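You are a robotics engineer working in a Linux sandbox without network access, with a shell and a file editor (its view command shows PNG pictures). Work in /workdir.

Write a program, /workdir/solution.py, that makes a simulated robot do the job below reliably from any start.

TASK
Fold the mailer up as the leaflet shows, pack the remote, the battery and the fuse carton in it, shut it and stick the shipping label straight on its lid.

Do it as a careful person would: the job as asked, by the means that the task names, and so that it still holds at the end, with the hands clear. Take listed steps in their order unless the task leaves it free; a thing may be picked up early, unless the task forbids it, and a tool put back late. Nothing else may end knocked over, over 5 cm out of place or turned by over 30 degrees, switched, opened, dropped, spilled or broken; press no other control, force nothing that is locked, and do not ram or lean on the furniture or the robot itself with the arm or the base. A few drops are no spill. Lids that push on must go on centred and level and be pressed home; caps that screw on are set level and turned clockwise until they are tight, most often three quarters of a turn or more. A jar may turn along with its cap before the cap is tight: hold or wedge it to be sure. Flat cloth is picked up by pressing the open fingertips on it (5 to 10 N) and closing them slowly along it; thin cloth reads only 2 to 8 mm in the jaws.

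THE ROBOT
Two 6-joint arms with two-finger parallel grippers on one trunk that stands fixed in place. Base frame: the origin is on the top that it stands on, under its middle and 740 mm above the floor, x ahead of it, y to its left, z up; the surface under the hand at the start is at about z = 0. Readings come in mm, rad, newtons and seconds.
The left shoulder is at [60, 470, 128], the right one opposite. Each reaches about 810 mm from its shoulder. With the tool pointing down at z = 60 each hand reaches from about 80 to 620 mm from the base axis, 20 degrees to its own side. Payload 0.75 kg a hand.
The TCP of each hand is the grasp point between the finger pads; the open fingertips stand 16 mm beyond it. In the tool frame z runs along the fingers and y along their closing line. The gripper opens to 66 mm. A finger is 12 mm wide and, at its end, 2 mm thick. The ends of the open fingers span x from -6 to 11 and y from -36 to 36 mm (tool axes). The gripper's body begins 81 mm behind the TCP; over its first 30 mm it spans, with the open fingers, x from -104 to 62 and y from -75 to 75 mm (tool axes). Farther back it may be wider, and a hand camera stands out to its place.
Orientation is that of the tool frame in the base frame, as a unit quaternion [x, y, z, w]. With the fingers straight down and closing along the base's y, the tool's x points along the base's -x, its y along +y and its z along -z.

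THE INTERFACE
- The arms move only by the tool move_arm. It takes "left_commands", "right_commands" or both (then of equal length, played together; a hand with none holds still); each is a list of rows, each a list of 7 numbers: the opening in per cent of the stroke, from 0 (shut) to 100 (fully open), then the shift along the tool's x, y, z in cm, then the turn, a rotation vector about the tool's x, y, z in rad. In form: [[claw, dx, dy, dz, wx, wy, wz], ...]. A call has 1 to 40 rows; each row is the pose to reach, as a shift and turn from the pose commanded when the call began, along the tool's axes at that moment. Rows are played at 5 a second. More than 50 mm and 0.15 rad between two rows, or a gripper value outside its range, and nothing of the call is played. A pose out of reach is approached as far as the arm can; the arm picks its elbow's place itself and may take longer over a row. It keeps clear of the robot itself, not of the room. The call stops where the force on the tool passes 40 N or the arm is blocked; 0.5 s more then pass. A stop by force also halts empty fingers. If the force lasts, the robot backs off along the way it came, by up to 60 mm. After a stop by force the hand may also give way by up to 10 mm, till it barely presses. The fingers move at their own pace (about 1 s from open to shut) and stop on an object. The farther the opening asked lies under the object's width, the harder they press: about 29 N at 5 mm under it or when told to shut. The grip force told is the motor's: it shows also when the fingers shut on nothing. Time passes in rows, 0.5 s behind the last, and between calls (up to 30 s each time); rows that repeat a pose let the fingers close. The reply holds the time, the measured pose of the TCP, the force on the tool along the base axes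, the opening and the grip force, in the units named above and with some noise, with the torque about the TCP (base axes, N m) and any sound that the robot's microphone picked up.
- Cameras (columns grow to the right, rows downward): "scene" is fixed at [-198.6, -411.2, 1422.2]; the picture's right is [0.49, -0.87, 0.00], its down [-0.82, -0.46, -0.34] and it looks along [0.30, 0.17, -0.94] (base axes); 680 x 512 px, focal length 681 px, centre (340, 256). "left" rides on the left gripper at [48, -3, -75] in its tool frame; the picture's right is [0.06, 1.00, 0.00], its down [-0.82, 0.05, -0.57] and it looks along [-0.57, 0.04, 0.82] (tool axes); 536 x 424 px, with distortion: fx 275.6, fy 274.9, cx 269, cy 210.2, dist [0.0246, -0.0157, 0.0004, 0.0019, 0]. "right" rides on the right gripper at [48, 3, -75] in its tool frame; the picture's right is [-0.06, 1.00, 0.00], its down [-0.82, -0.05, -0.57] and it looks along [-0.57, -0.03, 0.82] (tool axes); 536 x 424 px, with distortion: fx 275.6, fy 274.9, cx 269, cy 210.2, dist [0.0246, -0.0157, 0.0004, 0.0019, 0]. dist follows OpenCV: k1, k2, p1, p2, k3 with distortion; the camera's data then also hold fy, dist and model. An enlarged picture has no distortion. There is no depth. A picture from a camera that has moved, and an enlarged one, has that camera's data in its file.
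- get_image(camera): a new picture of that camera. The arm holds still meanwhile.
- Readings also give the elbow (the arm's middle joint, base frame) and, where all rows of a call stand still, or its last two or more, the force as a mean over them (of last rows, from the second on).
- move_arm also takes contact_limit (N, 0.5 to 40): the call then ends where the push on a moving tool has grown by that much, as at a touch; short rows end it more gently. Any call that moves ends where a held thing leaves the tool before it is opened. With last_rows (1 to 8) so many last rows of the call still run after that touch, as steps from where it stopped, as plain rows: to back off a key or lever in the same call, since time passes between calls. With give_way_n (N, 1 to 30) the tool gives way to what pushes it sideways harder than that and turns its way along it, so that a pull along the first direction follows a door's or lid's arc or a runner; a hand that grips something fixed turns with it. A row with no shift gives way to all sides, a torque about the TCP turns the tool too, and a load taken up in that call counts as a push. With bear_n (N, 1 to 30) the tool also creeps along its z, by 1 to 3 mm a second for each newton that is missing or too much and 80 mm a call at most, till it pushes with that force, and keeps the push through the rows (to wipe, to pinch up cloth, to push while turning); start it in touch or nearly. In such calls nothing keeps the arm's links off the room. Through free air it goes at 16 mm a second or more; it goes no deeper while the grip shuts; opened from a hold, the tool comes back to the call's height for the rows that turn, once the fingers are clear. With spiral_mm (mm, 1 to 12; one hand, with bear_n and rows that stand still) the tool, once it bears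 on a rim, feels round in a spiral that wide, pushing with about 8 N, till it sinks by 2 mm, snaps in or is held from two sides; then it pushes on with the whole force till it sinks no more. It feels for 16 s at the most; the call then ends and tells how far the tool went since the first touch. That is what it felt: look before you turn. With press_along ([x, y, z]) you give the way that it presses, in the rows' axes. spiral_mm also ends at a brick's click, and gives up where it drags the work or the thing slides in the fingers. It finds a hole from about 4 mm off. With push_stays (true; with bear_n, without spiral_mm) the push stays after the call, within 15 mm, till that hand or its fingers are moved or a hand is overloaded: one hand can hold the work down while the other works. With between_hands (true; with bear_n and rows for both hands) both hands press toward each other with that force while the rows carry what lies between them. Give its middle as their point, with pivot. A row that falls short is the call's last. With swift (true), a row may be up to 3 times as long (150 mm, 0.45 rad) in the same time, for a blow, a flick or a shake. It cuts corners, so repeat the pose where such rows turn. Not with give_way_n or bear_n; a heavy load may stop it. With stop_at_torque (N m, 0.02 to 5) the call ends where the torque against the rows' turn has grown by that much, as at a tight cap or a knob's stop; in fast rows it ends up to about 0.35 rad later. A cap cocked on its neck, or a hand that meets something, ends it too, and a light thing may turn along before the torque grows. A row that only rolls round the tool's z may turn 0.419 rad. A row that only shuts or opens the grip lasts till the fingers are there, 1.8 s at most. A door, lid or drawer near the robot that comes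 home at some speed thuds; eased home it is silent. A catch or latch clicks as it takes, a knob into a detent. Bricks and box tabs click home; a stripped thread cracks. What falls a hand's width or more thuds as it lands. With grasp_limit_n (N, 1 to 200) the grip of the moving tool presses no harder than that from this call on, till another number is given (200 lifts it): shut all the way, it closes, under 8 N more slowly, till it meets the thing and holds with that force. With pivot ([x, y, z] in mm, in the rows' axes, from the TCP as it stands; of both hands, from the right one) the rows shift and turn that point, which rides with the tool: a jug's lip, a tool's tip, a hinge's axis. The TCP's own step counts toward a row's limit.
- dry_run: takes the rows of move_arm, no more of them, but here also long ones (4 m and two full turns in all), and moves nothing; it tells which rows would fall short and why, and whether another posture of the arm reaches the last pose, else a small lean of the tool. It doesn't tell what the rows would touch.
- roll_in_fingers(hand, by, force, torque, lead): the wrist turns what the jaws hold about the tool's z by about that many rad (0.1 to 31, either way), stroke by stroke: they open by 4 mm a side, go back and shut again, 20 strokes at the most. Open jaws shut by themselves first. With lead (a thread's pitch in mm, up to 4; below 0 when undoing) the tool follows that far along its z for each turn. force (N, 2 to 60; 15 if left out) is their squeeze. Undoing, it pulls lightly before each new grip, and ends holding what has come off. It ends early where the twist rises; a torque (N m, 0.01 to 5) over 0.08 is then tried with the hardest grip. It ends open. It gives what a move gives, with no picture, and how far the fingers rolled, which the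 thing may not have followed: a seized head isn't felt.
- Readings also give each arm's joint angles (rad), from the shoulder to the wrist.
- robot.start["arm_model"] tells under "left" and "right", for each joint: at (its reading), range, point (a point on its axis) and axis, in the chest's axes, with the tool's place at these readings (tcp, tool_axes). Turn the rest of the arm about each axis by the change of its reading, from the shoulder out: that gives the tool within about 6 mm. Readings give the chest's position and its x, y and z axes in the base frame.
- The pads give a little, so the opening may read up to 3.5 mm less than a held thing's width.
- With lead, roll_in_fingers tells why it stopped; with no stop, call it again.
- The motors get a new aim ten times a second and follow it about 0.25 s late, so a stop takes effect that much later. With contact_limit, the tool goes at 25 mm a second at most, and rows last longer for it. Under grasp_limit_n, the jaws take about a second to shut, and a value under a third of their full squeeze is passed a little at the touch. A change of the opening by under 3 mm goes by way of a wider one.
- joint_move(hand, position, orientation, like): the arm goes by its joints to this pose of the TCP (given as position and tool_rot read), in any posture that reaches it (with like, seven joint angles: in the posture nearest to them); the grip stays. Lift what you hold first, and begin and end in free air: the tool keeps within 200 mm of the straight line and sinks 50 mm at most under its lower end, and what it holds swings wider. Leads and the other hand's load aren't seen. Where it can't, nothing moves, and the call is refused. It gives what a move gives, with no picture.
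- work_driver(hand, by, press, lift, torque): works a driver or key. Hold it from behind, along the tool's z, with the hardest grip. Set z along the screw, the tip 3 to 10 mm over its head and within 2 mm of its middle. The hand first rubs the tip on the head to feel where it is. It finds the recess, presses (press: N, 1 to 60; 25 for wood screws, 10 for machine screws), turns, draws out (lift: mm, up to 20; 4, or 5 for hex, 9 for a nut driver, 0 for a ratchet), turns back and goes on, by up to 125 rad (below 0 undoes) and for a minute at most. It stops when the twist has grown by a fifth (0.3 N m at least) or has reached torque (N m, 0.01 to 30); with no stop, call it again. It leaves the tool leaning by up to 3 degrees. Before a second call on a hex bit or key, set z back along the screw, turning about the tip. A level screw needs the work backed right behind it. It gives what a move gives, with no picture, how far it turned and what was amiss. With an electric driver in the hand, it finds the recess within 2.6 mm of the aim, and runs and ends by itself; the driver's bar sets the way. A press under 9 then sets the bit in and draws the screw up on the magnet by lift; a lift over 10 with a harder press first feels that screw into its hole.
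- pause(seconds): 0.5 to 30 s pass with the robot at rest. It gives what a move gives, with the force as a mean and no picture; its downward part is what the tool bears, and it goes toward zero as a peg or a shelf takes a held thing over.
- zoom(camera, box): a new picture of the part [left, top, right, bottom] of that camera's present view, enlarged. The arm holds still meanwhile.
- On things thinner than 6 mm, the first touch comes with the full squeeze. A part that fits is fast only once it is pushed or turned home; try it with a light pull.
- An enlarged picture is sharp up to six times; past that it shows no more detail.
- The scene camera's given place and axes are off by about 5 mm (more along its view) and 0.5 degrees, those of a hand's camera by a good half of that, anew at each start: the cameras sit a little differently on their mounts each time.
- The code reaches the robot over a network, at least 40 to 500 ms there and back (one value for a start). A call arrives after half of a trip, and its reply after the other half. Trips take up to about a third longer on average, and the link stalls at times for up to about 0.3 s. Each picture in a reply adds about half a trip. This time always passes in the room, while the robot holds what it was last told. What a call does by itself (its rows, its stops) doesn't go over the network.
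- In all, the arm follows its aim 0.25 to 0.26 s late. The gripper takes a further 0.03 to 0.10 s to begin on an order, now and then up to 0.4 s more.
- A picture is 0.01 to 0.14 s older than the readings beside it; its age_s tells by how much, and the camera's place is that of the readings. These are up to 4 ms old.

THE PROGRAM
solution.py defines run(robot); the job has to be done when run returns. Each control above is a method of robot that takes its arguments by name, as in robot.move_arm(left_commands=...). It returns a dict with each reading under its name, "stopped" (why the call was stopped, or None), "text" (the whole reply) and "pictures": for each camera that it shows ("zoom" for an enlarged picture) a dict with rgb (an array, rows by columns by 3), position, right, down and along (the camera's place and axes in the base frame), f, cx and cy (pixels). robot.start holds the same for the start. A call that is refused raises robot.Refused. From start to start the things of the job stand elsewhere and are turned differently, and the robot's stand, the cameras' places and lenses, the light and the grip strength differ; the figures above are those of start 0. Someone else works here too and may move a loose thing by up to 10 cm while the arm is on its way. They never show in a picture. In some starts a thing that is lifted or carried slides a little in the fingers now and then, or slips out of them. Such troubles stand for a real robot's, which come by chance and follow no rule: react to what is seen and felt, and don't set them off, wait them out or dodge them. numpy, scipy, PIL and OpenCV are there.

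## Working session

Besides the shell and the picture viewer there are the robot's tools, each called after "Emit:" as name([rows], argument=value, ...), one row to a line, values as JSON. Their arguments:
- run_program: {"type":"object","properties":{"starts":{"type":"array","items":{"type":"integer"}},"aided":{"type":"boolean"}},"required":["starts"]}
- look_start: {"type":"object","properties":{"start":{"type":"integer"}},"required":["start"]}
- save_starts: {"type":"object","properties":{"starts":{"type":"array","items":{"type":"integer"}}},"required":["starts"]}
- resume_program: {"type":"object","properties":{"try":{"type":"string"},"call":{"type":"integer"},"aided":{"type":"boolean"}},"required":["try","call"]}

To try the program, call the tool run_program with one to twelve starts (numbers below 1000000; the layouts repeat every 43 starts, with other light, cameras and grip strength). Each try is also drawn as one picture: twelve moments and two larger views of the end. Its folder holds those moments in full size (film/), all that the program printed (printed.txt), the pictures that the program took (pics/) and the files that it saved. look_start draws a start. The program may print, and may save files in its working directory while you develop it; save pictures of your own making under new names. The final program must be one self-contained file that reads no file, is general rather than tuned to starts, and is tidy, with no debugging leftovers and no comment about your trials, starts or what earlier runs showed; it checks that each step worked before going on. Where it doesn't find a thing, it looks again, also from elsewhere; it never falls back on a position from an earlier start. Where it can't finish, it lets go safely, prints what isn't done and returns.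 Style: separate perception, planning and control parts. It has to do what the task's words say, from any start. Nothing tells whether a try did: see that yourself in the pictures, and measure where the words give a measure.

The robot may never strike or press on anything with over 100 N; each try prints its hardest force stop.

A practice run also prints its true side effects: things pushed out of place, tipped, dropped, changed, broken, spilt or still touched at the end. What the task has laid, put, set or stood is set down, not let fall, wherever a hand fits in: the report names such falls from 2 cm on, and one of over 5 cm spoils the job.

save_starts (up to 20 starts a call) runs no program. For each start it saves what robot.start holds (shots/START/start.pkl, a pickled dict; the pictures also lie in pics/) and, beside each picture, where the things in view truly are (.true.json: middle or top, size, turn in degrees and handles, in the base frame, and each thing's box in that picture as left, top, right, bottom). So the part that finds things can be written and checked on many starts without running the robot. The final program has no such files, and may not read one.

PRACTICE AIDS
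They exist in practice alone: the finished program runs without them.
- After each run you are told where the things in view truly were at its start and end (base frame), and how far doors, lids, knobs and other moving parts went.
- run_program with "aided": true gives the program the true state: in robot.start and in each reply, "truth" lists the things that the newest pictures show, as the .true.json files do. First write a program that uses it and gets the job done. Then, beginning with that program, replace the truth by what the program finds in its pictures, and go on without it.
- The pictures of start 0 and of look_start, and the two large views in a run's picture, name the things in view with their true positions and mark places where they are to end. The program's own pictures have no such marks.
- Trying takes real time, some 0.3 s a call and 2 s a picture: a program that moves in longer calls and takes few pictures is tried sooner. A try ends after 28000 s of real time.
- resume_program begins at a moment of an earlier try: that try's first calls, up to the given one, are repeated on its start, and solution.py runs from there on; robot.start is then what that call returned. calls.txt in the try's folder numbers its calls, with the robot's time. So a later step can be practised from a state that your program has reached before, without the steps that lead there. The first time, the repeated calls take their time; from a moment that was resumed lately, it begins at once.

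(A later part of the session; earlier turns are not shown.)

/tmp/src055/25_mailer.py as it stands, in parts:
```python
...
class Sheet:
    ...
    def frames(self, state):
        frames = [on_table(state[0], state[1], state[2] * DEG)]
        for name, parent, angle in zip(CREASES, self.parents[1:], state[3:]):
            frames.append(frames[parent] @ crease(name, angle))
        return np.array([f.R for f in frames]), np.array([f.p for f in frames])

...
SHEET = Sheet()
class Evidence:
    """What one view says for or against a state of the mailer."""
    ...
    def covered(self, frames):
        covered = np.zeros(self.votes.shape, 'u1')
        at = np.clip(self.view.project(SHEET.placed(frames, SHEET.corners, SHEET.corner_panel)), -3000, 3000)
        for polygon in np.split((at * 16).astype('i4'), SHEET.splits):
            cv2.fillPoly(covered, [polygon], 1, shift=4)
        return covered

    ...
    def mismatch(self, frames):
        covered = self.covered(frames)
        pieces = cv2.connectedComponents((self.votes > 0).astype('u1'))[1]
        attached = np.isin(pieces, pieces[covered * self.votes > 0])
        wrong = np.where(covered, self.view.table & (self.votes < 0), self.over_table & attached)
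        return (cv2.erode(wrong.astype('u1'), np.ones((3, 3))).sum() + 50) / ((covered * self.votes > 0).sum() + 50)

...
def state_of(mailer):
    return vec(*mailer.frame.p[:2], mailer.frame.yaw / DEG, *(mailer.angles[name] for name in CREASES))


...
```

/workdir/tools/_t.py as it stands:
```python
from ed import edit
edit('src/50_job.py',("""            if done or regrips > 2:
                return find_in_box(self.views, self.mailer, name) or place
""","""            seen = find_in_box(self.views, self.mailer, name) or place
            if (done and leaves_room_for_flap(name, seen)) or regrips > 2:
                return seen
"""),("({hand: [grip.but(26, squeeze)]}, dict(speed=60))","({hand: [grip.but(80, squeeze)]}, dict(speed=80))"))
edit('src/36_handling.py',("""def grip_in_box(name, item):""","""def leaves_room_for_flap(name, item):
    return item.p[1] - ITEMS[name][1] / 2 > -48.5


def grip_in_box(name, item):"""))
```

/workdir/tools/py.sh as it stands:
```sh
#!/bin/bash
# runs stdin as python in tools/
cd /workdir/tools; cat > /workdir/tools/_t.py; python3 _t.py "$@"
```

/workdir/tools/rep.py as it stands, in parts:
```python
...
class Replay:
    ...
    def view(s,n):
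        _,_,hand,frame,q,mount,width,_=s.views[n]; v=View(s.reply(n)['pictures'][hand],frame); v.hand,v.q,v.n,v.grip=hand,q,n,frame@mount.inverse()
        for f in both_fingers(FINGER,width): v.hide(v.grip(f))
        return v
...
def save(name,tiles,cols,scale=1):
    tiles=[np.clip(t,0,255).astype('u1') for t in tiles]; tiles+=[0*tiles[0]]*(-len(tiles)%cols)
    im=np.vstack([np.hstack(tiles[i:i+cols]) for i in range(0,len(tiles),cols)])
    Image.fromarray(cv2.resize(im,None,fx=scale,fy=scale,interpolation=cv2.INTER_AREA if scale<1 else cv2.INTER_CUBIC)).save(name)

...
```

```bash
cd /workdir && cat src/50_job.py
```

```text
# ======================================================================
# The job: look, do the next step, look whether it worked
# ======================================================================
class Job:
    TRIES = 4

    def __init__(self, robot):
        self.rig, self.tries, self.rounds = Rig(robot), Counter(), []
        self.mailer = self.label = self.fixed = self.load = self.pinch = None
        self.items, self.packed, self.views = {}, {}, []

    def count(self, *what, most=TRIES):
        self.tries[what] += 1
        if self.tries[what] > most:
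            raise CannotGoOn('this kept failing: ' + ' '.join(what).replace('_', ' '))

    def persist(self, stage):
        """Does a stage. After a blocked move the hands get clear, and the stage goes on from what is seen then."""
        while True:
            with suppress(Blocked):
                return stage()
            self.count('move the hands', most=6)
            with suppress(Blocked):
                self.get_clear()
                if self.fixed:
                    self.observe(self.mailer)

    def get_clear(self):
        with suppress(Blocked):
            if self.load:
                self.set_down(*self.load)
        self.rig.let_go()

    @property
    def room(self):
        return furnish(self.fixed, self.items, self.label)

    def go_home(self):
        station = self.station
        homes = {hand: [HOME.on_side_of(hand).placed(station)] for hand in HANDS}
        for hand in HANDS:
            if arms_meet(hand, [self.rig[hand].aim], *homes[OTHER[hand]]):
                self.rig.swing(hand, *homes[hand])
        self.rig.move(homes, FAST, 0.73, by_joints=True)

    @property
    def from_home(self):
        station = self.station
        return max(np.linalg.norm(self.rig[hand].aim.frame.p - HOME.on_side_of(hand).placed(station).frame.p) for hand in HANDS)

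    @property
    def station(self):
        """The frame nearest to the mailer's in which both hands have room to stand by."""
        here = pose_of(self.mailer.frame)
        poses = np.r_[[here], STATIONS] if abs(wrap(here[2] - BEST_STATION[2])) < 0.7 else STATIONS
        slack = self.fixed.slack({hand: [HOME.on_side_of(hand)] for hand in HANDS}, poses)
        return on_table(*poses[np.argmin(np.linalg.norm((poses - here)[:, :2], axis=1) + np.abs(poses[:, 2] - BEST_STATION[2])
                                         + 50 * np.maximum(-5 - slack, 0))])

    # ---- Looking
    def look_from(self, ways, frame):
        views = []
        for w in ways:
            self.rig.move({hand: [w.on_side_of(hand).placed(frame)] for hand in HANDS}, FAST, learn=0.4 * (w is not HOME))
            views += [self.rig.look(hand) for hand in HANDS]
        return views

    def calibrate(self, views):
        """Learns the arms' errors from views of the flat mailer, and with them its exact place."""
        rig = self.rig
        self.rounds.append([])
        for _ in range(2):
            found = [(view, locate_camera(view, self.mailer.frame)) for view in views]
            self.rounds[-1] = [(view.hand, view.q, *place) for view, place in found if place]
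            models, shift = fit_arms(self.rounds, {hand: rig[hand].mount for hand in HANDS})
            self.mailer = Mailer(shift @ self.mailer.frame)
            for hand, arm in rig.arms.items():
                arm.model, arm.aim = models[hand], Way(models[hand].frame(arm.wanted), arm.aim.opening)
            for view in views:
                view.frame = rig[view.hand].camera(view.q)
            if len(self.rounds[-1]) > 0.8 * len(views):
                break

    def survey(self):
        """Finds the mailer, the items, the label and the free table."""
        rig, middle = self.rig, on_table(*BEST_STATION)
        views, overviews = [], []
        for w in SURVEY:
            views += self.look_from([w], middle)
            if w in (SURVEY[0], SURVEY[-1]):
                overviews.append(rig.overview())
        for hand, arm in rig.arms.items():
            arm.mount = fit_mount([view for view in views if view.hand == hand], arm.mount, STROKE)
        for view in views:
            rig.hide_fingers(view)
        blank = next(filter(None, map(find_blank, overviews + [rig.scene] + views)), None)
        if blank is None:
            raise CannotGoOn('the mailer is not to be seen')
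        self.mailer = Mailer(blank)
        self.calibrate(views)
        located = next(filter(None, (locate_camera(view, self.mailer.frame, 0.15) for view in overviews)), None)
        for view in overviews + [rig.scene] if located else ():
            view.frame = located[0]
        views += overviews
        self.items = {name: self.search(name, views) for name in ITEMS}
        self.label = self.search('label', views + [rig.scene])
        self.fixed = rig.room = fixtures(clear_table(views + [rig.scene]), self.mailer, self.items, self.label)

    def search(self, name, views, near=None, not_at=()):
        """A thing's rough frame; more views from elsewhere are added till it shows."""
        for w in [None, *WIDE_SURVEY]:
            if w:
                self.go_home()
                views += self.look_from([w], on_table(*BEST_STATION)) + [self.rig.overview()]
                self.go_home()
            frame = search_thing(views, name, near, not_at)
            if frame:
                return frame
        raise CannotGoOn(f'the {name} is not to be seen')

    def close_view(self, hand, point, height, camera, opening=STROKE):
        viewpoint = best_viewpoint(with_mailer(self.room, self.mailer), hand, point, height, camera).but(opening=opening)
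        if np.linalg.norm(viewpoint.frame.p - self.rig[hand].frame.p) > 200:
            self.rig.swing(hand, near_shoulder(hand, viewpoint, 220))
        self.rig.swing(hand, viewpoint)
        return self.rig.look(hand)

    def withdraw(self, hand):
        aim = self.rig[hand].aim
        self.rig.move({hand: [aim.but(max(110 - aim.frame.p[2], 0)), near_shoulder(hand, aim, 220)]}, FAST)
        self.go_home()

    def observe(self, expected):
        """Sees from both hands where the mailer stands and how far its creases are folded."""
        before, self.mailer, doubt = self.mailer, expected, 0
        for _ in range(3):
            if doubt > SURE and before.angles['front'] < WALL_STILL_UP:
                self.mailer = self.mailer.changed(find_blank(self.rig.overview()))
            if self.from_home > 30:
                self.go_home()
            self.views = [self.rig.look(hand) for hand in HANDS]
            self.mailer, doubt = fit_mailer(self.views, expected.changed(self.mailer.frame), before)
            if doubt < SURE and self.from_home < 45:
                return
        if doubt > 4 * SURE:
            raise CannotGoOn('the mailer is not to be made out')

    # ---- Items
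    def find_item(self, name):
        """Looks at an item from closer and closer, till it is where it was last seen. Gives the best grip on it."""
        height, close, missed, hand = FAR_LOOK, CLOSE_LOOK, [], None
        while True:
            self.count('look at the', name, most=24)
            last = self.items[name]
            hand, frame, *_ = best_item_grip(with_mailer(self.room, self.mailer), name, last, hand)
            seen = find_thing(self.close_view(hand, last.p, height, frame.yaw / DEG + 90), name, last.p)
            if seen:
                self.items[name] = seen = seen if np.cos(seen.yaw - frame.yaw) > 0 else seen @ HALF_TURN
                grip = best_item_grip(with_mailer(self.room, self.mailer), name, seen, hand)
                if grip[0] != hand:
                    self.withdraw(hand)
                elif height == close and np.linalg.norm(seen.p - last.p) < 15 and grip[1] is seen:
                    return grip
            elif height < FAR_LOOK:
                close += 20
            else:
                self.withdraw(hand)
                missed_before = [place for place in missed if np.linalg.norm(place - last.p) < 20]
                missed.append(last.p)
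                self.items[name] = self.search(name, [self.rig.overview()], missed[0], missed_before)
            height = close if seen else FAR_LOOK

    def pick_up(self, name):
        """Grips an item and lifts it a little. Gives the hand, the item's frame on the table and the hand's lean."""
        rig, squeeze, failed = self.rig, ITEMS[name][0] - 5, 0
        while True:
            self.count('pick up the', name, most=9)
            hand, frame, lean, slack = self.find_item(name)
            grip = item_grip(name, lean).placed(frame)
            if not rig.has_room(hand, [grip.but(35), grip]):
                slack = -np.inf
            if slack < 4 * failed and self.nudge(hand, name, slack - 12 * failed):
                continue
            rig.perform([({hand: [grip.but(35)]}, dict(speed=FAST, learn=0.4, by_joints=True)), ({hand: [grip]}, dict(speed=60, within=8)),
                         ({hand: [grip.but(0, squeeze)]}, {}), ({hand: [grip.but(32, squeeze)]}, dict(speed=100))])
            if self.holds(hand, name):
                self.load = hand, name, lean, frame
                return hand, frame, lean
            failed += 1
            if rig[hand].aim.opening == squeeze and rig[hand].width > squeeze + 1:
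                rig.perform([({hand: [grip.but(2, squeeze)] + [grip.but(2)] * 3 + [grip.but(60)]}, dict(speed=100))])

    def nudge(self, looking, name, slack):
        """Pushes an item out of a tight spot, unless that is tighter still than gripping it there."""
        options = nudges(with_mailer(self.room, self.mailer), name, self.items[name])[3 * self.tries['nudge the', name]:]
        if options[0][0] < 4 * slack:
            return False
        self.count('nudge the', name, most=6)
        self.withdraw(looking)
        _, hand, ways, pushed = next((option for option in options[:40] if self.rig.has_room(*option[1:3])), options[0])
        self.rig.perform([({hand: [near_shoulder(hand, ways[0], 220), ways[0]]}, dict(speed=FAST, by_joints=True)), ({hand: ways[1:]}, dict(speed=70))])
        self.withdraw(hand)
        self.items[name] = pushed
        return True

    def holds(self, hand, name):
        return -4.2 < self.rig[hand].width - ITEMS[name][0] < 3

    def set_down(self, hand, name, lean, place):
        grip = item_grip(name, lean).but(opening=ITEMS[name][0] - 5).placed(place)
        self.rig.move({hand: [grip.but(30)]})
        with suppress(Blocked):
            self.rig.move({hand: [grip.but(0.5)]}, speed=60)
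        self.items[name], self.load = place, None
        self.rig.move({hand: [self.rig[hand].aim.but(opening=grip.opening + 20)]})
        self.withdraw(hand)

    def clear_items(self, wanted):
        """Sets aside the items that lie where these points have to go."""
        for name in self.items:
            if self.room.only(name).gaps(wanted).min() < 14:
                hand, frame, lean = self.pick_up(name)
                place = parking_place(with_mailer(self.room, self.mailer), name, hand, frame, lean, wanted[wanted[:, 2] < 35])
                self.set_down(hand, name, lean, place)

    def in_mailer(self, *ways):
        return [[w.placed(self.mailer.frame) for w in some] for some in ways]

    def put_in(self, name, place):
        """Carries an item from the table to its place in the box. Tells whether the hand kept hold of it."""
        rig = self.rig
        hand, origin, lean = self.pick_up(name)
        way_in, down, way_out = self.in_mailer(*packing_ways(name, hand, lean, place))
        lifted = near_shoulder(hand, rig[hand].aim, 110)
        rig.move({hand: [lifted]})
        rig.swing(hand, way_in[0])
        try:
            rig.move({hand: way_in[1:]}, learn=0.3)
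            return self.lower(hand, name, down, way_out)
        except Blocked:
            if not self.load:
                raise
            rig.move({hand: way_in[::-1]})
            rig.swing(hand, lifted)
            self.set_down(hand, name, lean, origin)
            return False

    def look_into_box(self, name):
        """Looks from above for an item that has slipped. If it lies in the box, the hand stays, and is given with the item's frame."""
        rig, box = self.rig, self.mailer.frame
        hand = min(HANDS, key=lambda hand: np.linalg.norm(box.p - SHOULDER[hand]))
        way_in = [w.but(12, STROKE).placed(box) for w in packing_ways(name, hand, LEANS[0], Frame())[0]]
        rig.swing(hand, way_in[0])
        rig.move({hand: way_in[1:]}, learn=0.3)
        view = rig.look(hand)
        fallen = find_in_box([view], self.mailer, name) or find_in_box([view, *self.views], self.mailer, name)
        if not fallen:
            rig.move({hand: way_in[::-1]})
            self.go_home()
        return fallen and (hand, fallen)

    def put_right(self, name, place, hand, fallen):
        """Takes up an item that has slipped into the box, and sets it down in its place. Tells whether that worked."""
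        rig, box = self.rig, self.mailer.frame
        grip, along = grip_in_box(name, fallen)
        grip, squeeze = grip.placed(box), ITEMS[name][0] - 5
        rig.perform([({hand: [grip.but(90), grip.but(30)]}, dict(learn=0.4)), ({hand: [grip]}, dict(speed=40, within=7)),
                     ({hand: [grip.but(0, squeeze)]}, {}), ({hand: [grip.but(80, squeeze)]}, dict(speed=80))])
        return self.lower(hand, name, *self.in_mailer(*packing_ways(name, hand, LEANS[0], place @ along)[1:]))

    def lower(self, hand, name, down, way_out):
        """Sets the item down in the box if the hand still has it, and tells whether it had. The hand then leaves."""
        rig = self.rig
        if self.holds(hand, name):
            rig.move({hand: down[:1]}, speed=90, learn=0.3, within=8)
        held = self.holds(hand, name)
        if held:
            rig.move({hand: down[1:]}, speed=40)
            rig.move({hand: way_out[:1]})
        self.load = None
        rig.move({hand: way_out[1 if held else 2:]})
        return held

    def pack_item(self, name):
        """Gives the item's frame in the box. Whenever it slips from the fingers, it is taken up again from where it lies."""
        place, regrips = packing_place(name, self.packed), 0
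        while True:
            fallen = self.look_into_box(name) if self.tries['pack the', name] else None
            self.count('pack the', name, most=8)
            regrips += bool(fallen)
            done = self.put_right(name, place, *fallen) if fallen else self.put_in(name, place)
            self.observe(self.mailer)
            seen = find_in_box(self.views, self.mailer, name) or place
            if (done and leaves_room_for_flap(name, seen)) or regrips > 2:
                return seen

    def pack(self):
        fixed = self.room.without(*ITEMS)
        if not self.packed:
            self.slide_to(best_station(fixed, last_steps(fixed, self.mailer, self.items, self.label)), 25)
        for name in list(self.items):
            self.packed[name] = self.pack_item(name)
            del self.items[name]
        self.mailer.done.add('packed')

    # ---- Folding
    def slide_to(self, goal, within=12):
        """Moves the mailer to a pose, after the items that are in its way or in that of the coming steps."""
        stalls = 0
        while np.linalg.norm(wrap((pose_of(self.mailer.frame) - goal) / (1000, 1000, 1)) * (1000, 1000, 150)) > within:
            self.count('slide the mailer', most=20)
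            mailer, flat = self.mailer, self.mailer.angles['front'] < WALL_STILL_UP
            path, end, moves = plan_slide(self.room, mailer, goal, stalls)
            if end < 1:
                return
            later = [carried(swept(choices[0]), goal[None])[0] for choices, _ in coming_steps(mailer, 9 * flat)]
            self.clear_items(np.concatenate([*carried(mailer.points(), path), *(swept(ways) for ways, _ in moves), *later]))
            stalls += not self.rig.perform(moves)
            self.observe(mailer.changed(on_table(*path[end])))

    def set_up(self):
        """Brings the flat mailer to where both arms can work on it, and calibrates them there."""
        self.go_home()
        self.slide_to(best_station(self.room.without(*ITEMS), coming_steps(self.mailer)))
        pose = pose_of(self.station)[None]
        ways = [w for w in CLOSE_SURVEY if w is HOME or self.room.slack({hand: [w.on_side_of(hand)] for hand in HANDS}, pose)[0] > 0]
        self.calibrate(self.look_from(ways, self.station))

    def best_plan(self, pose):
        fixed = self.room.without(*ITEMS)
        return max(((fixed.slack(plan.ways(), pose[None])[0], plan) for plan in next_plans(self.mailer)), key=lambda pair: pair[0])

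    def do_step(self, step):
        slack, plan = self.best_plan(pose_of(self.mailer.frame))
        if slack < 0 and step is not press_lid and self.mailer.angles['lid'] < 30:
            goal = best_station(self.room.without(*ITEMS), coming_steps(self.mailer))
            if self.best_plan(goal)[0] > slack + 5:
                self.slide_to(goal)
                slack, plan = self.best_plan(pose_of(self.mailer.frame))
        self.count(step.__name__, plan.hand)
        was_up = self.mailer.angles['outer', SIDE[plan.hand]] > SIDE_UP
        self.clear_items(self.mailer.frame(swept(plan.ways())))
        self.rig.clicks = 0
        made = self.rig.perform(plan.moves, self.mailer.frame)
        unheard = step is roll_side and self.rig.clicks < 2
        self.observe(self.mailer.changed(None, plan.result, plan.done if made and not unheard else ()))
        if unheard and self.mailer.angles['outer', SIDE[plan.hand]] > SIDE_UP and was_up:
            self.mailer = self.mailer.changed(None, plan.result, plan.done)

    def fold(self):
        while step := next_step(self.mailer)[0]:
            self.do_step(step)

    # ---- The label
    def find_label(self):
        """Looks at the label closely. Gives the hand that did."""
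        while True:
            self.count('look at the label', most=8)
            hand = min(HANDS, key=lambda hand: np.linalg.norm(self.label.p - SHOULDER[hand]))
            view = self.close_view(hand, self.label.p, 100 + 10 * self.tries['look at the label',], -90 * SIDE[hand])
            seen = find_thing(view, 'label', self.label.p)
            if seen:
                self.label = seen
                return hand
            self.withdraw(hand)
            self.label = self.search('label', [self.rig.overview()], self.label.p)

    def peel(self):
        """Pinches the label's free end and draws it off the feeder."""
        rig, refused = self.rig, []
        while True:
            looking = self.find_label()
            for _, hand, grip, turns in label_options(self.room, self.label, self.mailer):
                near, pinch, off = ([w.placed(self.label) for w in ways] for ways in peel_label(*grip))
                if (hand, grip) not in refused and rig.has_room(hand, near + pinch + off):
                    break
            else:
                raise CannotGoOn('no hand can get at the label')
            if hand != looking:
                self.withdraw(looking)
            try:
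                rig.swing(hand, near[0].but(20), near[0], learn=0.5)
                rig.move({hand: [near[1].but(30)]}, learn=0.5)
                rig.move({hand: near[1:]}, learn=0.4, within=7)
                break
            except Blocked:
                refused.append((hand, grip))
                rig.let_go()
                self.withdraw(hand)
        self.pinch = hand, grip, turns
        rig.move({hand: pinch}, speed=35)
        if rig[hand].width > 4:  # the free end has buckled and stands crosswise between the fingers
            for opening in (rig[hand].width + 10, 0):
                rig.move({hand: [pinch[-1].but(2, opening)]})
        rig.move({hand: off}, speed=40)
        rig.move({hand: [off[-1].but(50)]})

    def label_slip(self, hand, grip):
        """Shows the hand to the other's camera. Gives how the label has slipped in the fingers, or None if it isn't seen."""
        rig, box = self.rig, self.mailer.frame
        shown, expected = show_label(hand, *grip[1:])
        rig.swing(hand, shown.but(20).placed(box), shown.placed(box))
        rig.swing(OTHER[hand], HOME.on_side_of(OTHER[hand]).placed(self.station))
        expected, pinch, view = rig[hand].frame @ shown.frame.inverse() @ expected, label_pinch(grip[1]), rig.look(OTHER[hand])
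        turned = (expected @ pinch @ on_table(0, 0, by * DEG) @ pinch.inverse() for by in sorted(range(-75, 76, 15), key=abs))
        seen = next(filter(None, (SLABS['label'].fit(view, frame, (12, 6, 3)) for frame in turned)), None)
        return seen and seen.inverse() @ expected

    def label_left_behind(self, hand):
        """Whether the label is still on the feeder; if it has slid back there, it is drawn out again."""
        rig = self.rig
        view = self.close_view(hand, self.label.p, 160, -90 * SIDE[hand], opening=0)
        found = next(filter(None, (SLABS['label'].fit(view, self.label @ Frame((0, by, 0)), (14, 7, 4)) for by in (0, 15, 30, 45))), None)
        left = found and abs(wrap(found.yaw - self.label.yaw)) < 10 * DEG
        if left and self.label.local(found.p)[1] > 5:
            ways = draw_label(hand, found, self.label)
            rig.perform([({hand: ways[:2]}, dict(learn=0.5, by_joints=True)), ({hand: ways[2:]}, dict(speed=30))])
        rig.swing(hand, near_shoulder(hand, rig[hand].aim, 220))
        return left or find_thing(view, 'label', self.label.p)

    def label_on_lid(self):
        """The label's frame on the lid, as seen from where it should be, or None."""
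        target = self.mailer.frame @ label_place(self.mailer.angles)
        found = next(filter(None, (SLABS['label'].fit(view, target, (14, 7, 3)) for view in self.views)), None)
        return found and target.inverse() @ found

    def stick(self):
        """Lays the label on the lid; again and lower, if it clings to the finger."""
        laid = 0
        while not self.label_on_lid():
            if not self.pinch:
                self.peel()
            hand, grip, turns = self.pinch
            slip = self.label_slip(hand, grip)
            if not slip and laid:
                break
            if not slip and self.label_left_behind(hand):
                self.pinch = None
                self.go_home()
                continue
            self.count('lay the label')
            box = self.mailer.frame.shifted(-1.5 * laid * UP)
            plan = max((label_plan(self.mailer, hand, grip, some, slip or Frame()) for some in (turns, 1 - turns)),
                       key=lambda plan: min(laying_slack(self.room, plan, pose_of(box)[None]), -5))
            self.rig.swing(hand, plan.ways()[hand][0].but(30).placed(box))
            laid += self.rig.perform(plan.moves, box)
            self.observe(self.mailer)
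        self.go_home()
        self.mailer.done.add('label laid')

    def inspect(self):
        label = self.label_on_lid()
        if not label or abs(label.yaw) > 5 * DEG:
            raise CannotGoOn('the label is not seen to lie straight on the lid')


def run(robot):
    job = Job(robot)
    stages = [(job.survey, 'finding the things'), (job.set_up, 'placing the mailer'), (job.fold, 'folding the mailer'),
              (job.pack, 'packing the items'), (job.fold, 'shutting the lid'), (job.stick, 'sticking the label on'),
              (job.fold, 'pressing the label down'), (job.inspect, 'checking the parcel')]
    for i, (stage, _) in enumerate(stages):
        try:
            job.persist(stage)
        except (CannotGoOn, robot.Refused) as reason:
            print(f'Stopped: {reason}. Not done: {", ".join(name for _, name in stages[i:])}.')
            job.get_clear()
            return
```

```bash
cd /workdir && cat tools/rep.py tools/fitm.py && grep -n -i 'doubt\|mailer' runs/055_start427/out.txt | head -50; cat exp/dev2.py | head -150
```

```text
"""offline replay helpers"""
import sys,os,pickle,glob,json,time,types,numpy as np
from PIL import Image
sol=types.ModuleType('sol'); sys.modules['sol']=sol
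exec(compile(''.join(open(f).read() for f in sorted(glob.glob('/workdir/src/*.py'))),'/workdir/solution.py','exec'),sol.__dict__)
globals().update({k:v for k,v in sol.__dict__.items() if not k.startswith('__')})
np.set_printoptions(precision=1,suppress=True,linewidth=200)
def short(n): return n[0].upper() if isinstance(n, str) else ''.join(w[0] for w in n[0].split()) + ('R' if n[1] > 0 else 'L')
def fmt(A, lim=2.5): return ' '.join(f'{short(n)}{a:.0f}' for n, a in A.items() if abs(a) > lim)
def fpose(F): return f'({F.p[0]:.0f},{F.p[1]:.0f},{F.yaw / DEG:.1f})' if F else 'NONE'
class Replay:
    class Refused(Exception): pass
    def __init__(s,d):
        s.d=d if '/' in d else '/workdir/runs/'+d; s.log,s.data,s.G=pickle.load(open(s.d+'/log.pkl','rb')); s.i=0; s.byn={e[0]:e for e in s.log}
        s.files={}
        for c in('left','right','zoom'):
            ns=[e[0] for e in s.log[1:] if c in e[3]['pictures']]; fs=sorted(glob.glob(f'{s.d}/pics/*_{c}.png'),key=lambda f:int(os.path.basename(f).split('_')[0]))
            s.files.update({(n,c):f for n,f in zip(ns[::-1],fs[::-1])})
        s.views={e[1]:e for e in s.data if e[0]=='view'}
    @property
    def start(s): return s.reply(0)
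    def reply(s,n):
        r=dict(s.byn[n][3]); r['pictures']={c:{**p,'rgb':np.array(Image.open(s.files.get((n,c),f'{s.d}/pics/000_{c}.png')).convert('RGB'))} for c,p in r['pictures'].items()}; return r
    def next(s,name):
        s.i+=1; assert s.log[s.i][1]==name,(s.i,name,s.log[s.i][1]); return s.reply(s.log[s.i][0])
    def move_arm(s,**k): return s.next('move_arm')
    def get_image(s,**k): return s.next('get_image')
    def joint_move(s,**k): return s.next('joint_move')
    def zoom(s,**k): return s.next('zoom')
    def truth(s,n): return {t['name']:t for e in s.log if e[0]<=n for t in e[3].get('truth') or []}
    def view(s,n):
        _,_,hand,frame,q,mount,width,_=s.views[n]; v=View(s.reply(n)['pictures'][hand],frame); v.hand,v.q,v.n,v.grip=hand,q,n,frame@mount.inverse()
        for f in both_fingers(FINGER,width): v.hide(v.grip(f))
        return v
    def err(s,name,F,n):
        t=s.truth(n)['shipping label' if name=='label' else name]
        if F is None: return None
        D=(s.G@on_table(*t['centre'][:2],t['yaw']*DEG)).inverse()@F
        return on_table(*D.p[:2],D.yaw if name=='label' else wrap(2*D.yaw)/2)
def save(name,tiles,cols,scale=1):
    tiles=[np.clip(t,0,255).astype('u1') for t in tiles]; tiles+=[0*tiles[0]]*(-len(tiles)%cols)
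    im=np.vstack([np.hstack(tiles[i:i+cols]) for i in range(0,len(tiles),cols)])
    Image.fromarray(cv2.resize(im,None,fx=scale,fy=scale,interpolation=cv2.INTER_AREA if scale<1 else cv2.INTER_CUBIC)).save(name)

_d=open('/workdir/exp/dev2.py').read(); exec(_d[_d.index('TRUE_NAMES = '):_d.index('def short')]+_d[_d.index('def true_angles'):_d.index('class Spy')])
def true_mailer(R,n):
    T={t['name']:t for k in (n-1,n) for t in R.byn[k][3].get('truth') or []}; A=true_angles(T); F=true_pose(T,A); return (R.G@F if F and R.G else None),A
def ck(run,n=None):
    ns=sorted(int(os.path.basename(f)[:-4]) for f in glob.glob(f'/workdir/runs/{run}/ck/[0-9]*.pkl'))
    return pickle.load(open(f'/workdir/runs/{run}/ck/{n or ns[-1]}.pkl','rb'))[0]
"""fitm.py run [first last] [-p]: chain the mailer fit over a run's observations; -p draws /tmp/a.png"""
from rep import *
args=[a for a in sys.argv[1:] if a[0]!='-']; R=Replay(args[0]); lo,hi=map(int,args[1:3]) if len(args)>1 else (0,9999)
tiles=[]; prev=None
def draw(v,m):
    s=state_of(m); fr=SHEET.frames(s); flat,some=SHEET.edges(v,s,fr); at=v.project(SHEET.placed(fr,flat,SHEET.panel[some]))
    im=cv2.resize(np.clip(v.rgb*1.3,0,255).astype('u1'),None,fx=2,fy=2,interpolation=cv2.INTER_CUBIC)
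    for (x,y),h in zip(at,SHEET.hinge[some]): cv2.circle(im,(int((2*x+.5)*16),int((2*y+.5)*16)),20,(0,255,255) if h else (255,0,255),-1,shift=4)
    return im[:800,230:850]
for e in R.data:
    if e[0]=='mailer' and lo<=e[1][0]<=hi:
        _,ns,exp,bef,true,got,fresh=e; views=[R.view(n) for n in ns]
        for h in HANDS:
            if ('latched',h) in exp.done: exp=exp.changed(None,{**as_seen_by(h,LATCHED),'front':86,'back':85})
        t=time.process_time()
        m,doubt=fit_mailer(views,exp,bef); t=time.process_time()-t
        o=f'{ns[0]} {fpose(m.frame)} d{fpose(exp.frame.inverse()@m.frame)} {fmt(m.angles)}'
        F,A=true_mailer(R,ns[-1]); bad=True
        if F:
            D=F.inverse()@m.frame; bad=fmt({n:m.angles[n]-a for n,a in A.items() if n[0] not in('rim','inner') or abs(m.angles[n]-a)>25},3.5); o+=f' | ERR {D.p[0]:.1f} {D.p[1]:.1f} {D.yaw/DEG:.1f} '+bad
            bad=bad or np.linalg.norm(D.p)>1.8 or abs(D.yaw)>.012
        if bad or doubt>.02 or '-q' not in sys.argv: print(o,f'[{t:.1f}s {doubt:.3f}]',flush=True)
        if '-p' in sys.argv: tiles+=[draw(v,m) for v in views]
if tiles: save('/tmp/a.png',tiles,2 if len(tiles)<3 else 4,1 if len(tiles)<3 else .75)
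48:  #246 569s (283,1,-90.3) d(1,-3,-0.6) F90 B87 oL26 doubt0.09
49:  #248 569s (283,2,-90.3) d(-0,-0,-0.0) F90 B87 oL26 doubt0.09
54:  #271 641s (287,3,-89.3) d(-2,4,1.0) F90 B83 oL90 rL87 iL93 beL90 feL90 doubt0.09
55:  #273 641s (287,3,-89.3) d(-0,-0,0.0) F90 B83 oL90 rL87 iL93 beL90 feL90 doubt0.09
56:  #275 641s (287,3,-89.3) d(0,0,-0.0) F90 B83 oL90 rL87 iL93 beL90 feL90 doubt0.09
59:  #286 692s (287,3,-89.2) d(1,-0,0.1) B89 wL96 doubt0.14
60:  #288 692s (287,3,-89.2) d(-0,0,-0.0) B90 wL96 doubt0.14
61:  #290 692s (287,3,-89.2) d(-0,0,-0.0) B90 wL96 doubt0.14


# ---------------- development only ----------------
import pickle, os, sys, time, types, traceback
np.set_printoptions(precision=1, suppress=True, linewidth=200)
TRUE_NAMES = {'front': 'front wall', 'back': 'back wall', 'lid': 'lid', 'tuck': 'tuck flap'}
for _s, _w in ((1, 'right'), (-1, 'left')):
    for _k, _n in (('outer', 'outer wall'), ('rim', 'wall top'), ('inner', 'inner wall'), ('back ear', 'back ear'), ('front ear', 'front ear'), ('wing', 'lid wing')):
        TRUE_NAMES[_k, _s] = f'{_w} {_n}'
def short(n): return n[0].upper() if isinstance(n, str) else ''.join(w[0] for w in n[0].split()) + ('R' if n[1] > 0 else 'L')
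def fmt(A, lim=2.5): return ' '.join(f'{short(n)}{a:.0f}' for n, a in A.items() if abs(a) > lim)
def fpose(F): return f'({F.p[0]:.0f},{F.p[1]:.0f},{F.yaw / DEG:.1f})'
def start_no(): return int(re.search(r'start(\d+)', os.getcwd())[1])
def true_angles(T):
    A = {}
    if 'mailer' in T and T['mailer']['tilt'] < 2:
        R = rot_z(T['mailer']['yaw'] * DEG)
        for n, child, sign in (('front', 'front ear', -1), ('back', 'back ear', 1), ('lid', 'wing', 1)):
            for s in (1, -1):
                t = T.get('mailer ' + TRUE_NAMES[child, s])
                if t: a = np.array(t['axis']) @ R * -s * sign; A[n] = np.arctan2(a[2], a[1] * sign) / DEG; A[n] += 360 * (A[n] < -90)
        if 'mailer back wall' in T: A['back'] = T['mailer back wall']['now']
        if 'lid' in A:
            if 'back' in A: A['lid'] -= A['back']
            elif 'mailer lid' in T: A['back'] = A['lid'] - T['mailer lid']['now']
            else: del A['lid']
    return {**A, **{n: T['mailer ' + w]['now'] for n, w in TRUE_NAMES.items() if 'mailer ' + w in T}}
def chain_known(n, A): n = PANELS[n][0]; return n == 'floor' or (n in A and chain_known(n, A))
def true_pose(T, A):
    P, Q = [], []
    for n, w in TRUE_NAMES.items():
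        if 'mailer ' + w in T and chain_known(n, A):
            u, v = PANELS[n][1]
            if not isinstance(n, str): v = {'back ear': 95, 'front ear': -95, 'wing': 186}.get(n[0], 0)
            P.append(panel_frame(n, A)((u, v, 1.5))[:2]); Q.append(T['mailer ' + w]['pivot'][:2])
    if 'mailer' in T:
        t = T['mailer']; F = on_table(*t['centre'][:2], t['yaw'] * DEG)
        for u in (-60, 60): P.append((u, 0)); Q.append(F((u, 0, 0))[:2])
    if len(P) < 2: return None
    P, Q = np.array(P) @ (1, 1j), np.array(Q) @ (1, 1j)
    a = np.angle(((Q - Q.mean()) * (P - P.mean()).conj()).sum()); c = Q.mean() - P.mean() * np.exp(1j * a)
    return on_table(c.real, c.imag, a)
class Spy:
    def __init__(s, robot):
        s._r, s.start, s.Refused, s.n, s.log, s.t = robot, robot.start, robot.Refused, 0, [], 0
        s.T, s.fresh, s.G = {}, {}, None; s.keep('start', {}, robot.start)
    def keep(s, name, k, r):
        new = {t['name']: t for t in r.get('truth') or []}
        if name == 'move_arm': s.fresh = {}
        s.T.update(new); s.fresh.update(new); s.t = r.get('time_s', s.t); s.last = r if 'left_force' in r else s.last
        pics = {c: {a: b for a, b in p.items() if a != 'rgb'} for c, p in r['pictures'].items()} if name in ('start', 'get_image', 'zoom') else {}
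        s.log.append((s.n, name, k if name != 'move_arm' else None, {**{a: r[a] for a in r if a != 'pictures'}, 'pictures': pics}))
    def __getattr__(s, name):
        def f(**k):
            try: r = getattr(s._r, name)(**k)
            except s.Refused as e: say('   REFUSED', name, str(e)[:150]); raise
            s.n += 1; s.keep(name, k, r)
            if name in ('move_arm', 'pause', 'joint_move'):
                extra = [l[:150] for l in r['text'].split('\n') if l and not l.startswith(('left_', 'right_', 'chest', 'time_s', 'left joints', 'right joints', 'stops so far'))]
                if extra: say('   >>', s.n, extra)
            if name == 'dry_run' and 'short' in r['text']: say('   dry', s.n, r['text'][28:130])
            return r
        return f
def say(*a):
    print(*a, file=OUT, flush=True); print(*a, file=MOVES, flush=True)
def caller():
    f = sys._getframe(2)
    while f.f_code.co_name in ('hold', 'leave', 'swing'): f = f.f_back
    return f'{f.f_code.co_name}:{f.f_lineno}'
TAGS, DATA = {}, []
_go, _move, _perform, _look, _real_fit = Plan.go, Rig.move, Rig.perform, Rig.look, fit_mailer
def go(p, *a, **k): _go(p, *a, **k); TAGS[id(p.moves[-1][1])] = (p.moves[-1], caller())
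def move(rig, ways, *a, tag=None, **k):
    tag = tag or caller()
    try: _move(rig, ways, *a, **k)
    finally:
        M = JOB.mailer.frame if JOB.mailer else Frame(); o = f'#{SPY.n} {SPY.t:.0f}s {tag}'
        for h in ways:
            arm = rig[h]; o += f' {h[0]}{M.local(arm.frame.p).round().astype(int)} e{(M.R.T @ (arm.frame.p - arm.aim.frame.p))} F{(M.R.T @ SPY.last[h + "_force"]).round().astype(int)} w{arm.width:.0f}'
        t, lab = SPY.fresh.get('mailer'), SPY.fresh.get('shipping label')
        if lab and re.search('label|peel|stick', tag): o += f" LAB{M.local(SPY.G(lab['centre'])).round().astype(int)} y{wrap(lab['yaw'] * DEG - M.yaw) / DEG:.0f} t{lab['tilt']} {lab['foot_top_z']}".replace('.0', '')
        print(re.sub(r'\[ ', '[', re.sub(' +', ' ', o)), '|', f"{t['centre']} {t['yaw']:.0f} t{t['tilt']}".replace('.0', '') if t else '', fmt(true_angles(SPY.fresh)), file=MOVES, flush=True)
def perform(rig, moves, frame=Frame()):
    return _perform(rig, [(ways, dict(how, tag=TAGS.get(id(how), (0, 'slide'))[1])) for ways, how in moves], frame)
def look(rig, hand):
    v = _look(rig, hand); v.n = SPY.n
    DATA.append(('view', SPY.n, hand, v.frame, v.q, rig[hand].mount, rig[hand].width, caller())); return v
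Plan.go, Rig.move, Rig.perform, Rig.look = go, move, perform, look
def full_truth(guess):
    A = true_angles(SPY.fresh); F = true_pose(SPY.fresh, A)
    return guess.changed(SPY.G @ F, A) if F and SPY.G else None
def fit_mailer(views, expected, before):
    t = time.process_time(); got, doubt = _real_fit(views, expected, before); true = full_truth(got)
    DATA.append(('mailer', [v.n for v in views], *(m and m.changed() for m in (expected, before, true, got)), set(true_angles(SPY.fresh))))
    o = f'  #{SPY.n} {SPY.t:.0f}s {fpose(got.frame)} d{fpose(expected.frame.inverse() @ got.frame)} ' + fmt({n: a for n, a in got.angles.items() if max(abs(a - before.angles[n]), abs(a - expected.angles[n])) > 2.5}, -1)
    if true:
        D, bad = true.frame.inverse() @ got.frame, fmt({n: a - true.angles[n] for n, a in got.angles.items() if n[0] not in ('rim', 'inner') or abs(a - true.angles[n]) > 9}, 4.5)
        if bad or np.linalg.norm(D.p) > 2 or abs(D.yaw) > 0.015: o += f' ERR{fpose(D)} ' + bad
    say(o + f' doubt{doubt:.2f}' * int(doubt > 0.025)); return got, doubt
def off_truth(name, F):
    t = SPY.T.get('shipping label' if name == 'label' else name)
    if F is None: return 'NONE'
    if not t or not SPY.G: return fpose(F)
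    D = (SPY.G @ on_table(*t['centre'][:2], t['yaw'] * DEG)).inverse() @ F
    return 'err' + fpose(on_table(*D.p[:2], D.yaw if name == 'label' else wrap(2 * D.yaw) / 2))
def wrap_call(owner, name, after=None, before=None):
    f = getattr(owner, name) if owner else globals()[name]
    def g(*a, **k):
        if before: before(*a)
        r = f(*a, **k)
        if after: after(r, *a)
        return r
    setattr(owner, name, g) if owner else globals().__setitem__(name, g)
def gauge(r, job, views):
    F = true_pose(SPY.fresh, dict.fromkeys(PANELS, 0))
    if F: SPY.G = job.mailer.frame @ F.inverse()
    say('calib', len(job.rounds[-1]), '/', len(views), fpose(job.mailer.frame), 'gauge', F and fpose(F.inverse() @ job.mailer.frame))
def checkpoint(tag):
    robot, JOB.rig.robot = JOB.rig.robot, None
    os.makedirs('ck', exist_ok=True); d = {k: v for k, v in JOB.__dict__.items() if not callable(v) or k == 'label'}; d['rig'] = {k: v for k, v in JOB.rig.__dict__.items() if k not in ('scene', 'room')}
    if not os.path.exists('ck/fixed.pkl'):
        sc = View.__new__(View); sc.__dict__.update({k: v for k, v in JOB.rig.scene.__dict__.items() if k in ('focal', 'centre', 'dist', 'frame', 'free')})
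        pickle.dump((JOB.fixed, sc), open('ck/fixed.pkl', 'wb'))
    del d['fixed']; pickle.dump((d, SPY.G, SPY.T), open(f'ck/{SPY.n}.pkl', 'wb')); JOB.rig.robot = robot
    say(f'@{SPY.n} {tag}')
def in_box():
    F = true_pose(SPY.T, {})
    return ' '.join(f"{k[:3]}{F.local(t['centre']).round()} {wrap(t['yaw'] * DEG - F.yaw) / DEG:.0f} t{t.get('tilt')}" for k, t in SPY.T.items() if k in (*ITEMS, 'shipping label')).replace('.', '') if F else ''
wrap_call(Job, 'calibrate', gauge)
wrap_call(Job, 'survey', lambda r, j: say('survey', *(n[:3] + ' ' + off_truth(n, F) for n, F in {**j.items, 'label': j.label}.items())))
wrap_call(Job, 'do_step', before=lambda j, step: checkpoint(step.__name__))
wrap_call(Job, 'slide_to', before=lambda j, goal, *a: say('  slide to', goal * (1, 1, 1 / DEG)))
wrap_call(Job, 'count', before=lambda j, *w: w[-1] in HANDS and say('  by', w[-1], f'slack {j.best_plan(pose_of(j.mailer.frame))[0]:.0f}'))
wrap_call(Job, 'get_clear', before=lambda j: say('  GET CLEAR', j.load and j.load[1]))
for _n in ('set_up', 'pack', 'stick', 'inspect'): wrap_call(Job, _n, (lambda r, j: say('  ', in_box())) if _n == 'pack' else None, lambda j, n=_n: checkpoint(n))
wrap_call(None, 'find_thing', lambda r, v, n, near: say(f'  #{SPY.n} saw', n, off_truth(n, r)))
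wrap_call(None, 'parking_place', lambda r, room, n, *a: say('  park', n, fpose(r)))
wrap_call(None, 'label_options', lambda r, *a: say('  label', r and (round(r[0][0]), r[0][1:])))
wrap_call(None, 'find_in_box', lambda r, v, m, n: say('  in box', n, r and fpose(r)))
wrap_call(None, 'nudges', lambda r, room, n, *a: say('  nudge', n, round(r[0][0])))
wrap_call(SLABS['label'], 'fit', lambda r, v, f, *a: (DATA.append(('label', v.n, f, r)), say('  label fit', r and fpose(f.inverse() @ r))))
_run, _Job = run, Job
def limited(count): return lambda j, *w, most=None: count(j, *w, most=min(most or MOST, 3 * MOST + 2))
MOST = 2
def run(robot):
    global SPY, JOB, OUT, MOVES, Job, VARIANT
    mod = sys.modules['sol'] = types.ModuleType('sol')
    for n, c in list(globals().items()):
        if isinstance(c, type) and c.__module__ in (Spy.__module__, 'sol') and c is not Spy: c.__module__ = 'sol'; setattr(mod, c.__name__, c)
    SPY, OUT, MOVES, t0, VARIANT = Spy(robot), open('out.txt', 'w'), open('moves.txt', 'w'), time.time(), start_no()
```

```bash
cd /workdir && tools/py.sh <<'E'
from rep import *
tiles=[]
for run,pick in (('055_start427',(245,285)),('055_start426',None)):
    R=Replay(run)
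    es=[e for e in R.data if e[0]=='mailer']
    if pick is None:
        ds=[max(Evidence(R.view(n)).mismatch(SHEET.frames(state_of(e[5]))) for n in e[1]) for e in es]
        print([ (e[1][0],round(d,3)) for e,d in zip(es,ds)]); pick=[es[int(np.argmax(ds))][1][0]]
    for e in es:
        if e[1][0] in pick:
            for n in e[1]:
                v=R.view(n); ev=Evidence(v); fr=SHEET.frames(state_of(e[5])); covered=ev.covered(fr)
                pieces = cv2.connectedComponents((ev.votes > 0).astype('u1'))[1]
                attached = np.isin(pieces, pieces[covered * ev.votes > 0])
                wrong = np.where(covered, v.table & (ev.votes < 0), ev.over_table & attached)
                im=v.rgb.copy(); im[wrong>0]=im[wrong>0]*0.5+np.array([0,0,255])*0.5
                print(n, ev.mismatch(fr)); tiles.append(im)
save('/tmp/a.png',tiles,2,1)
E
```

```text
245 0.08611339359079705
246 0.002442718256876252
285 0.13962219875630646
286 0.0030229104794229954
[(42, np.float64(0.001)), (50, np.float64(0.002)), (74, np.float64(0.002)), (77, np.float64(0.002)), (86, np.float64(0.002)), (96, np.float64(0.002)), (116, np.float64(0.002)), (130, np.float64(0.005)), (153, np.float64(0.008)), (167, np.float64(0.035)), (179, np.float64(0.007)), (188, np.float64(0.004)), (220, np.float64(0.033)), (232, np.float64(0.032)), (253, np.float64(0.009)), (264, np.float64(0.042)), (266, np.float64(0.036)), (275, np.float64(0.024)), (278, np.float64(0.003)), (289, np.float64(0.003)), (298, np.float64(0.002)), (307, np.float64(0.013)), (310, np.float64(0.033)), (329, np.float64(0.033)), (348, np.float64(0.033)), (368, np.float64(0.034)), (382, np.float64(0.003)), (390, np.float64(0.004)), (399, np.float64(0.004)), (425, np.float64(0.005)), (436, np.float64(0.005))]
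264 0.0416210295728368
265 0.0026701597057786288
```

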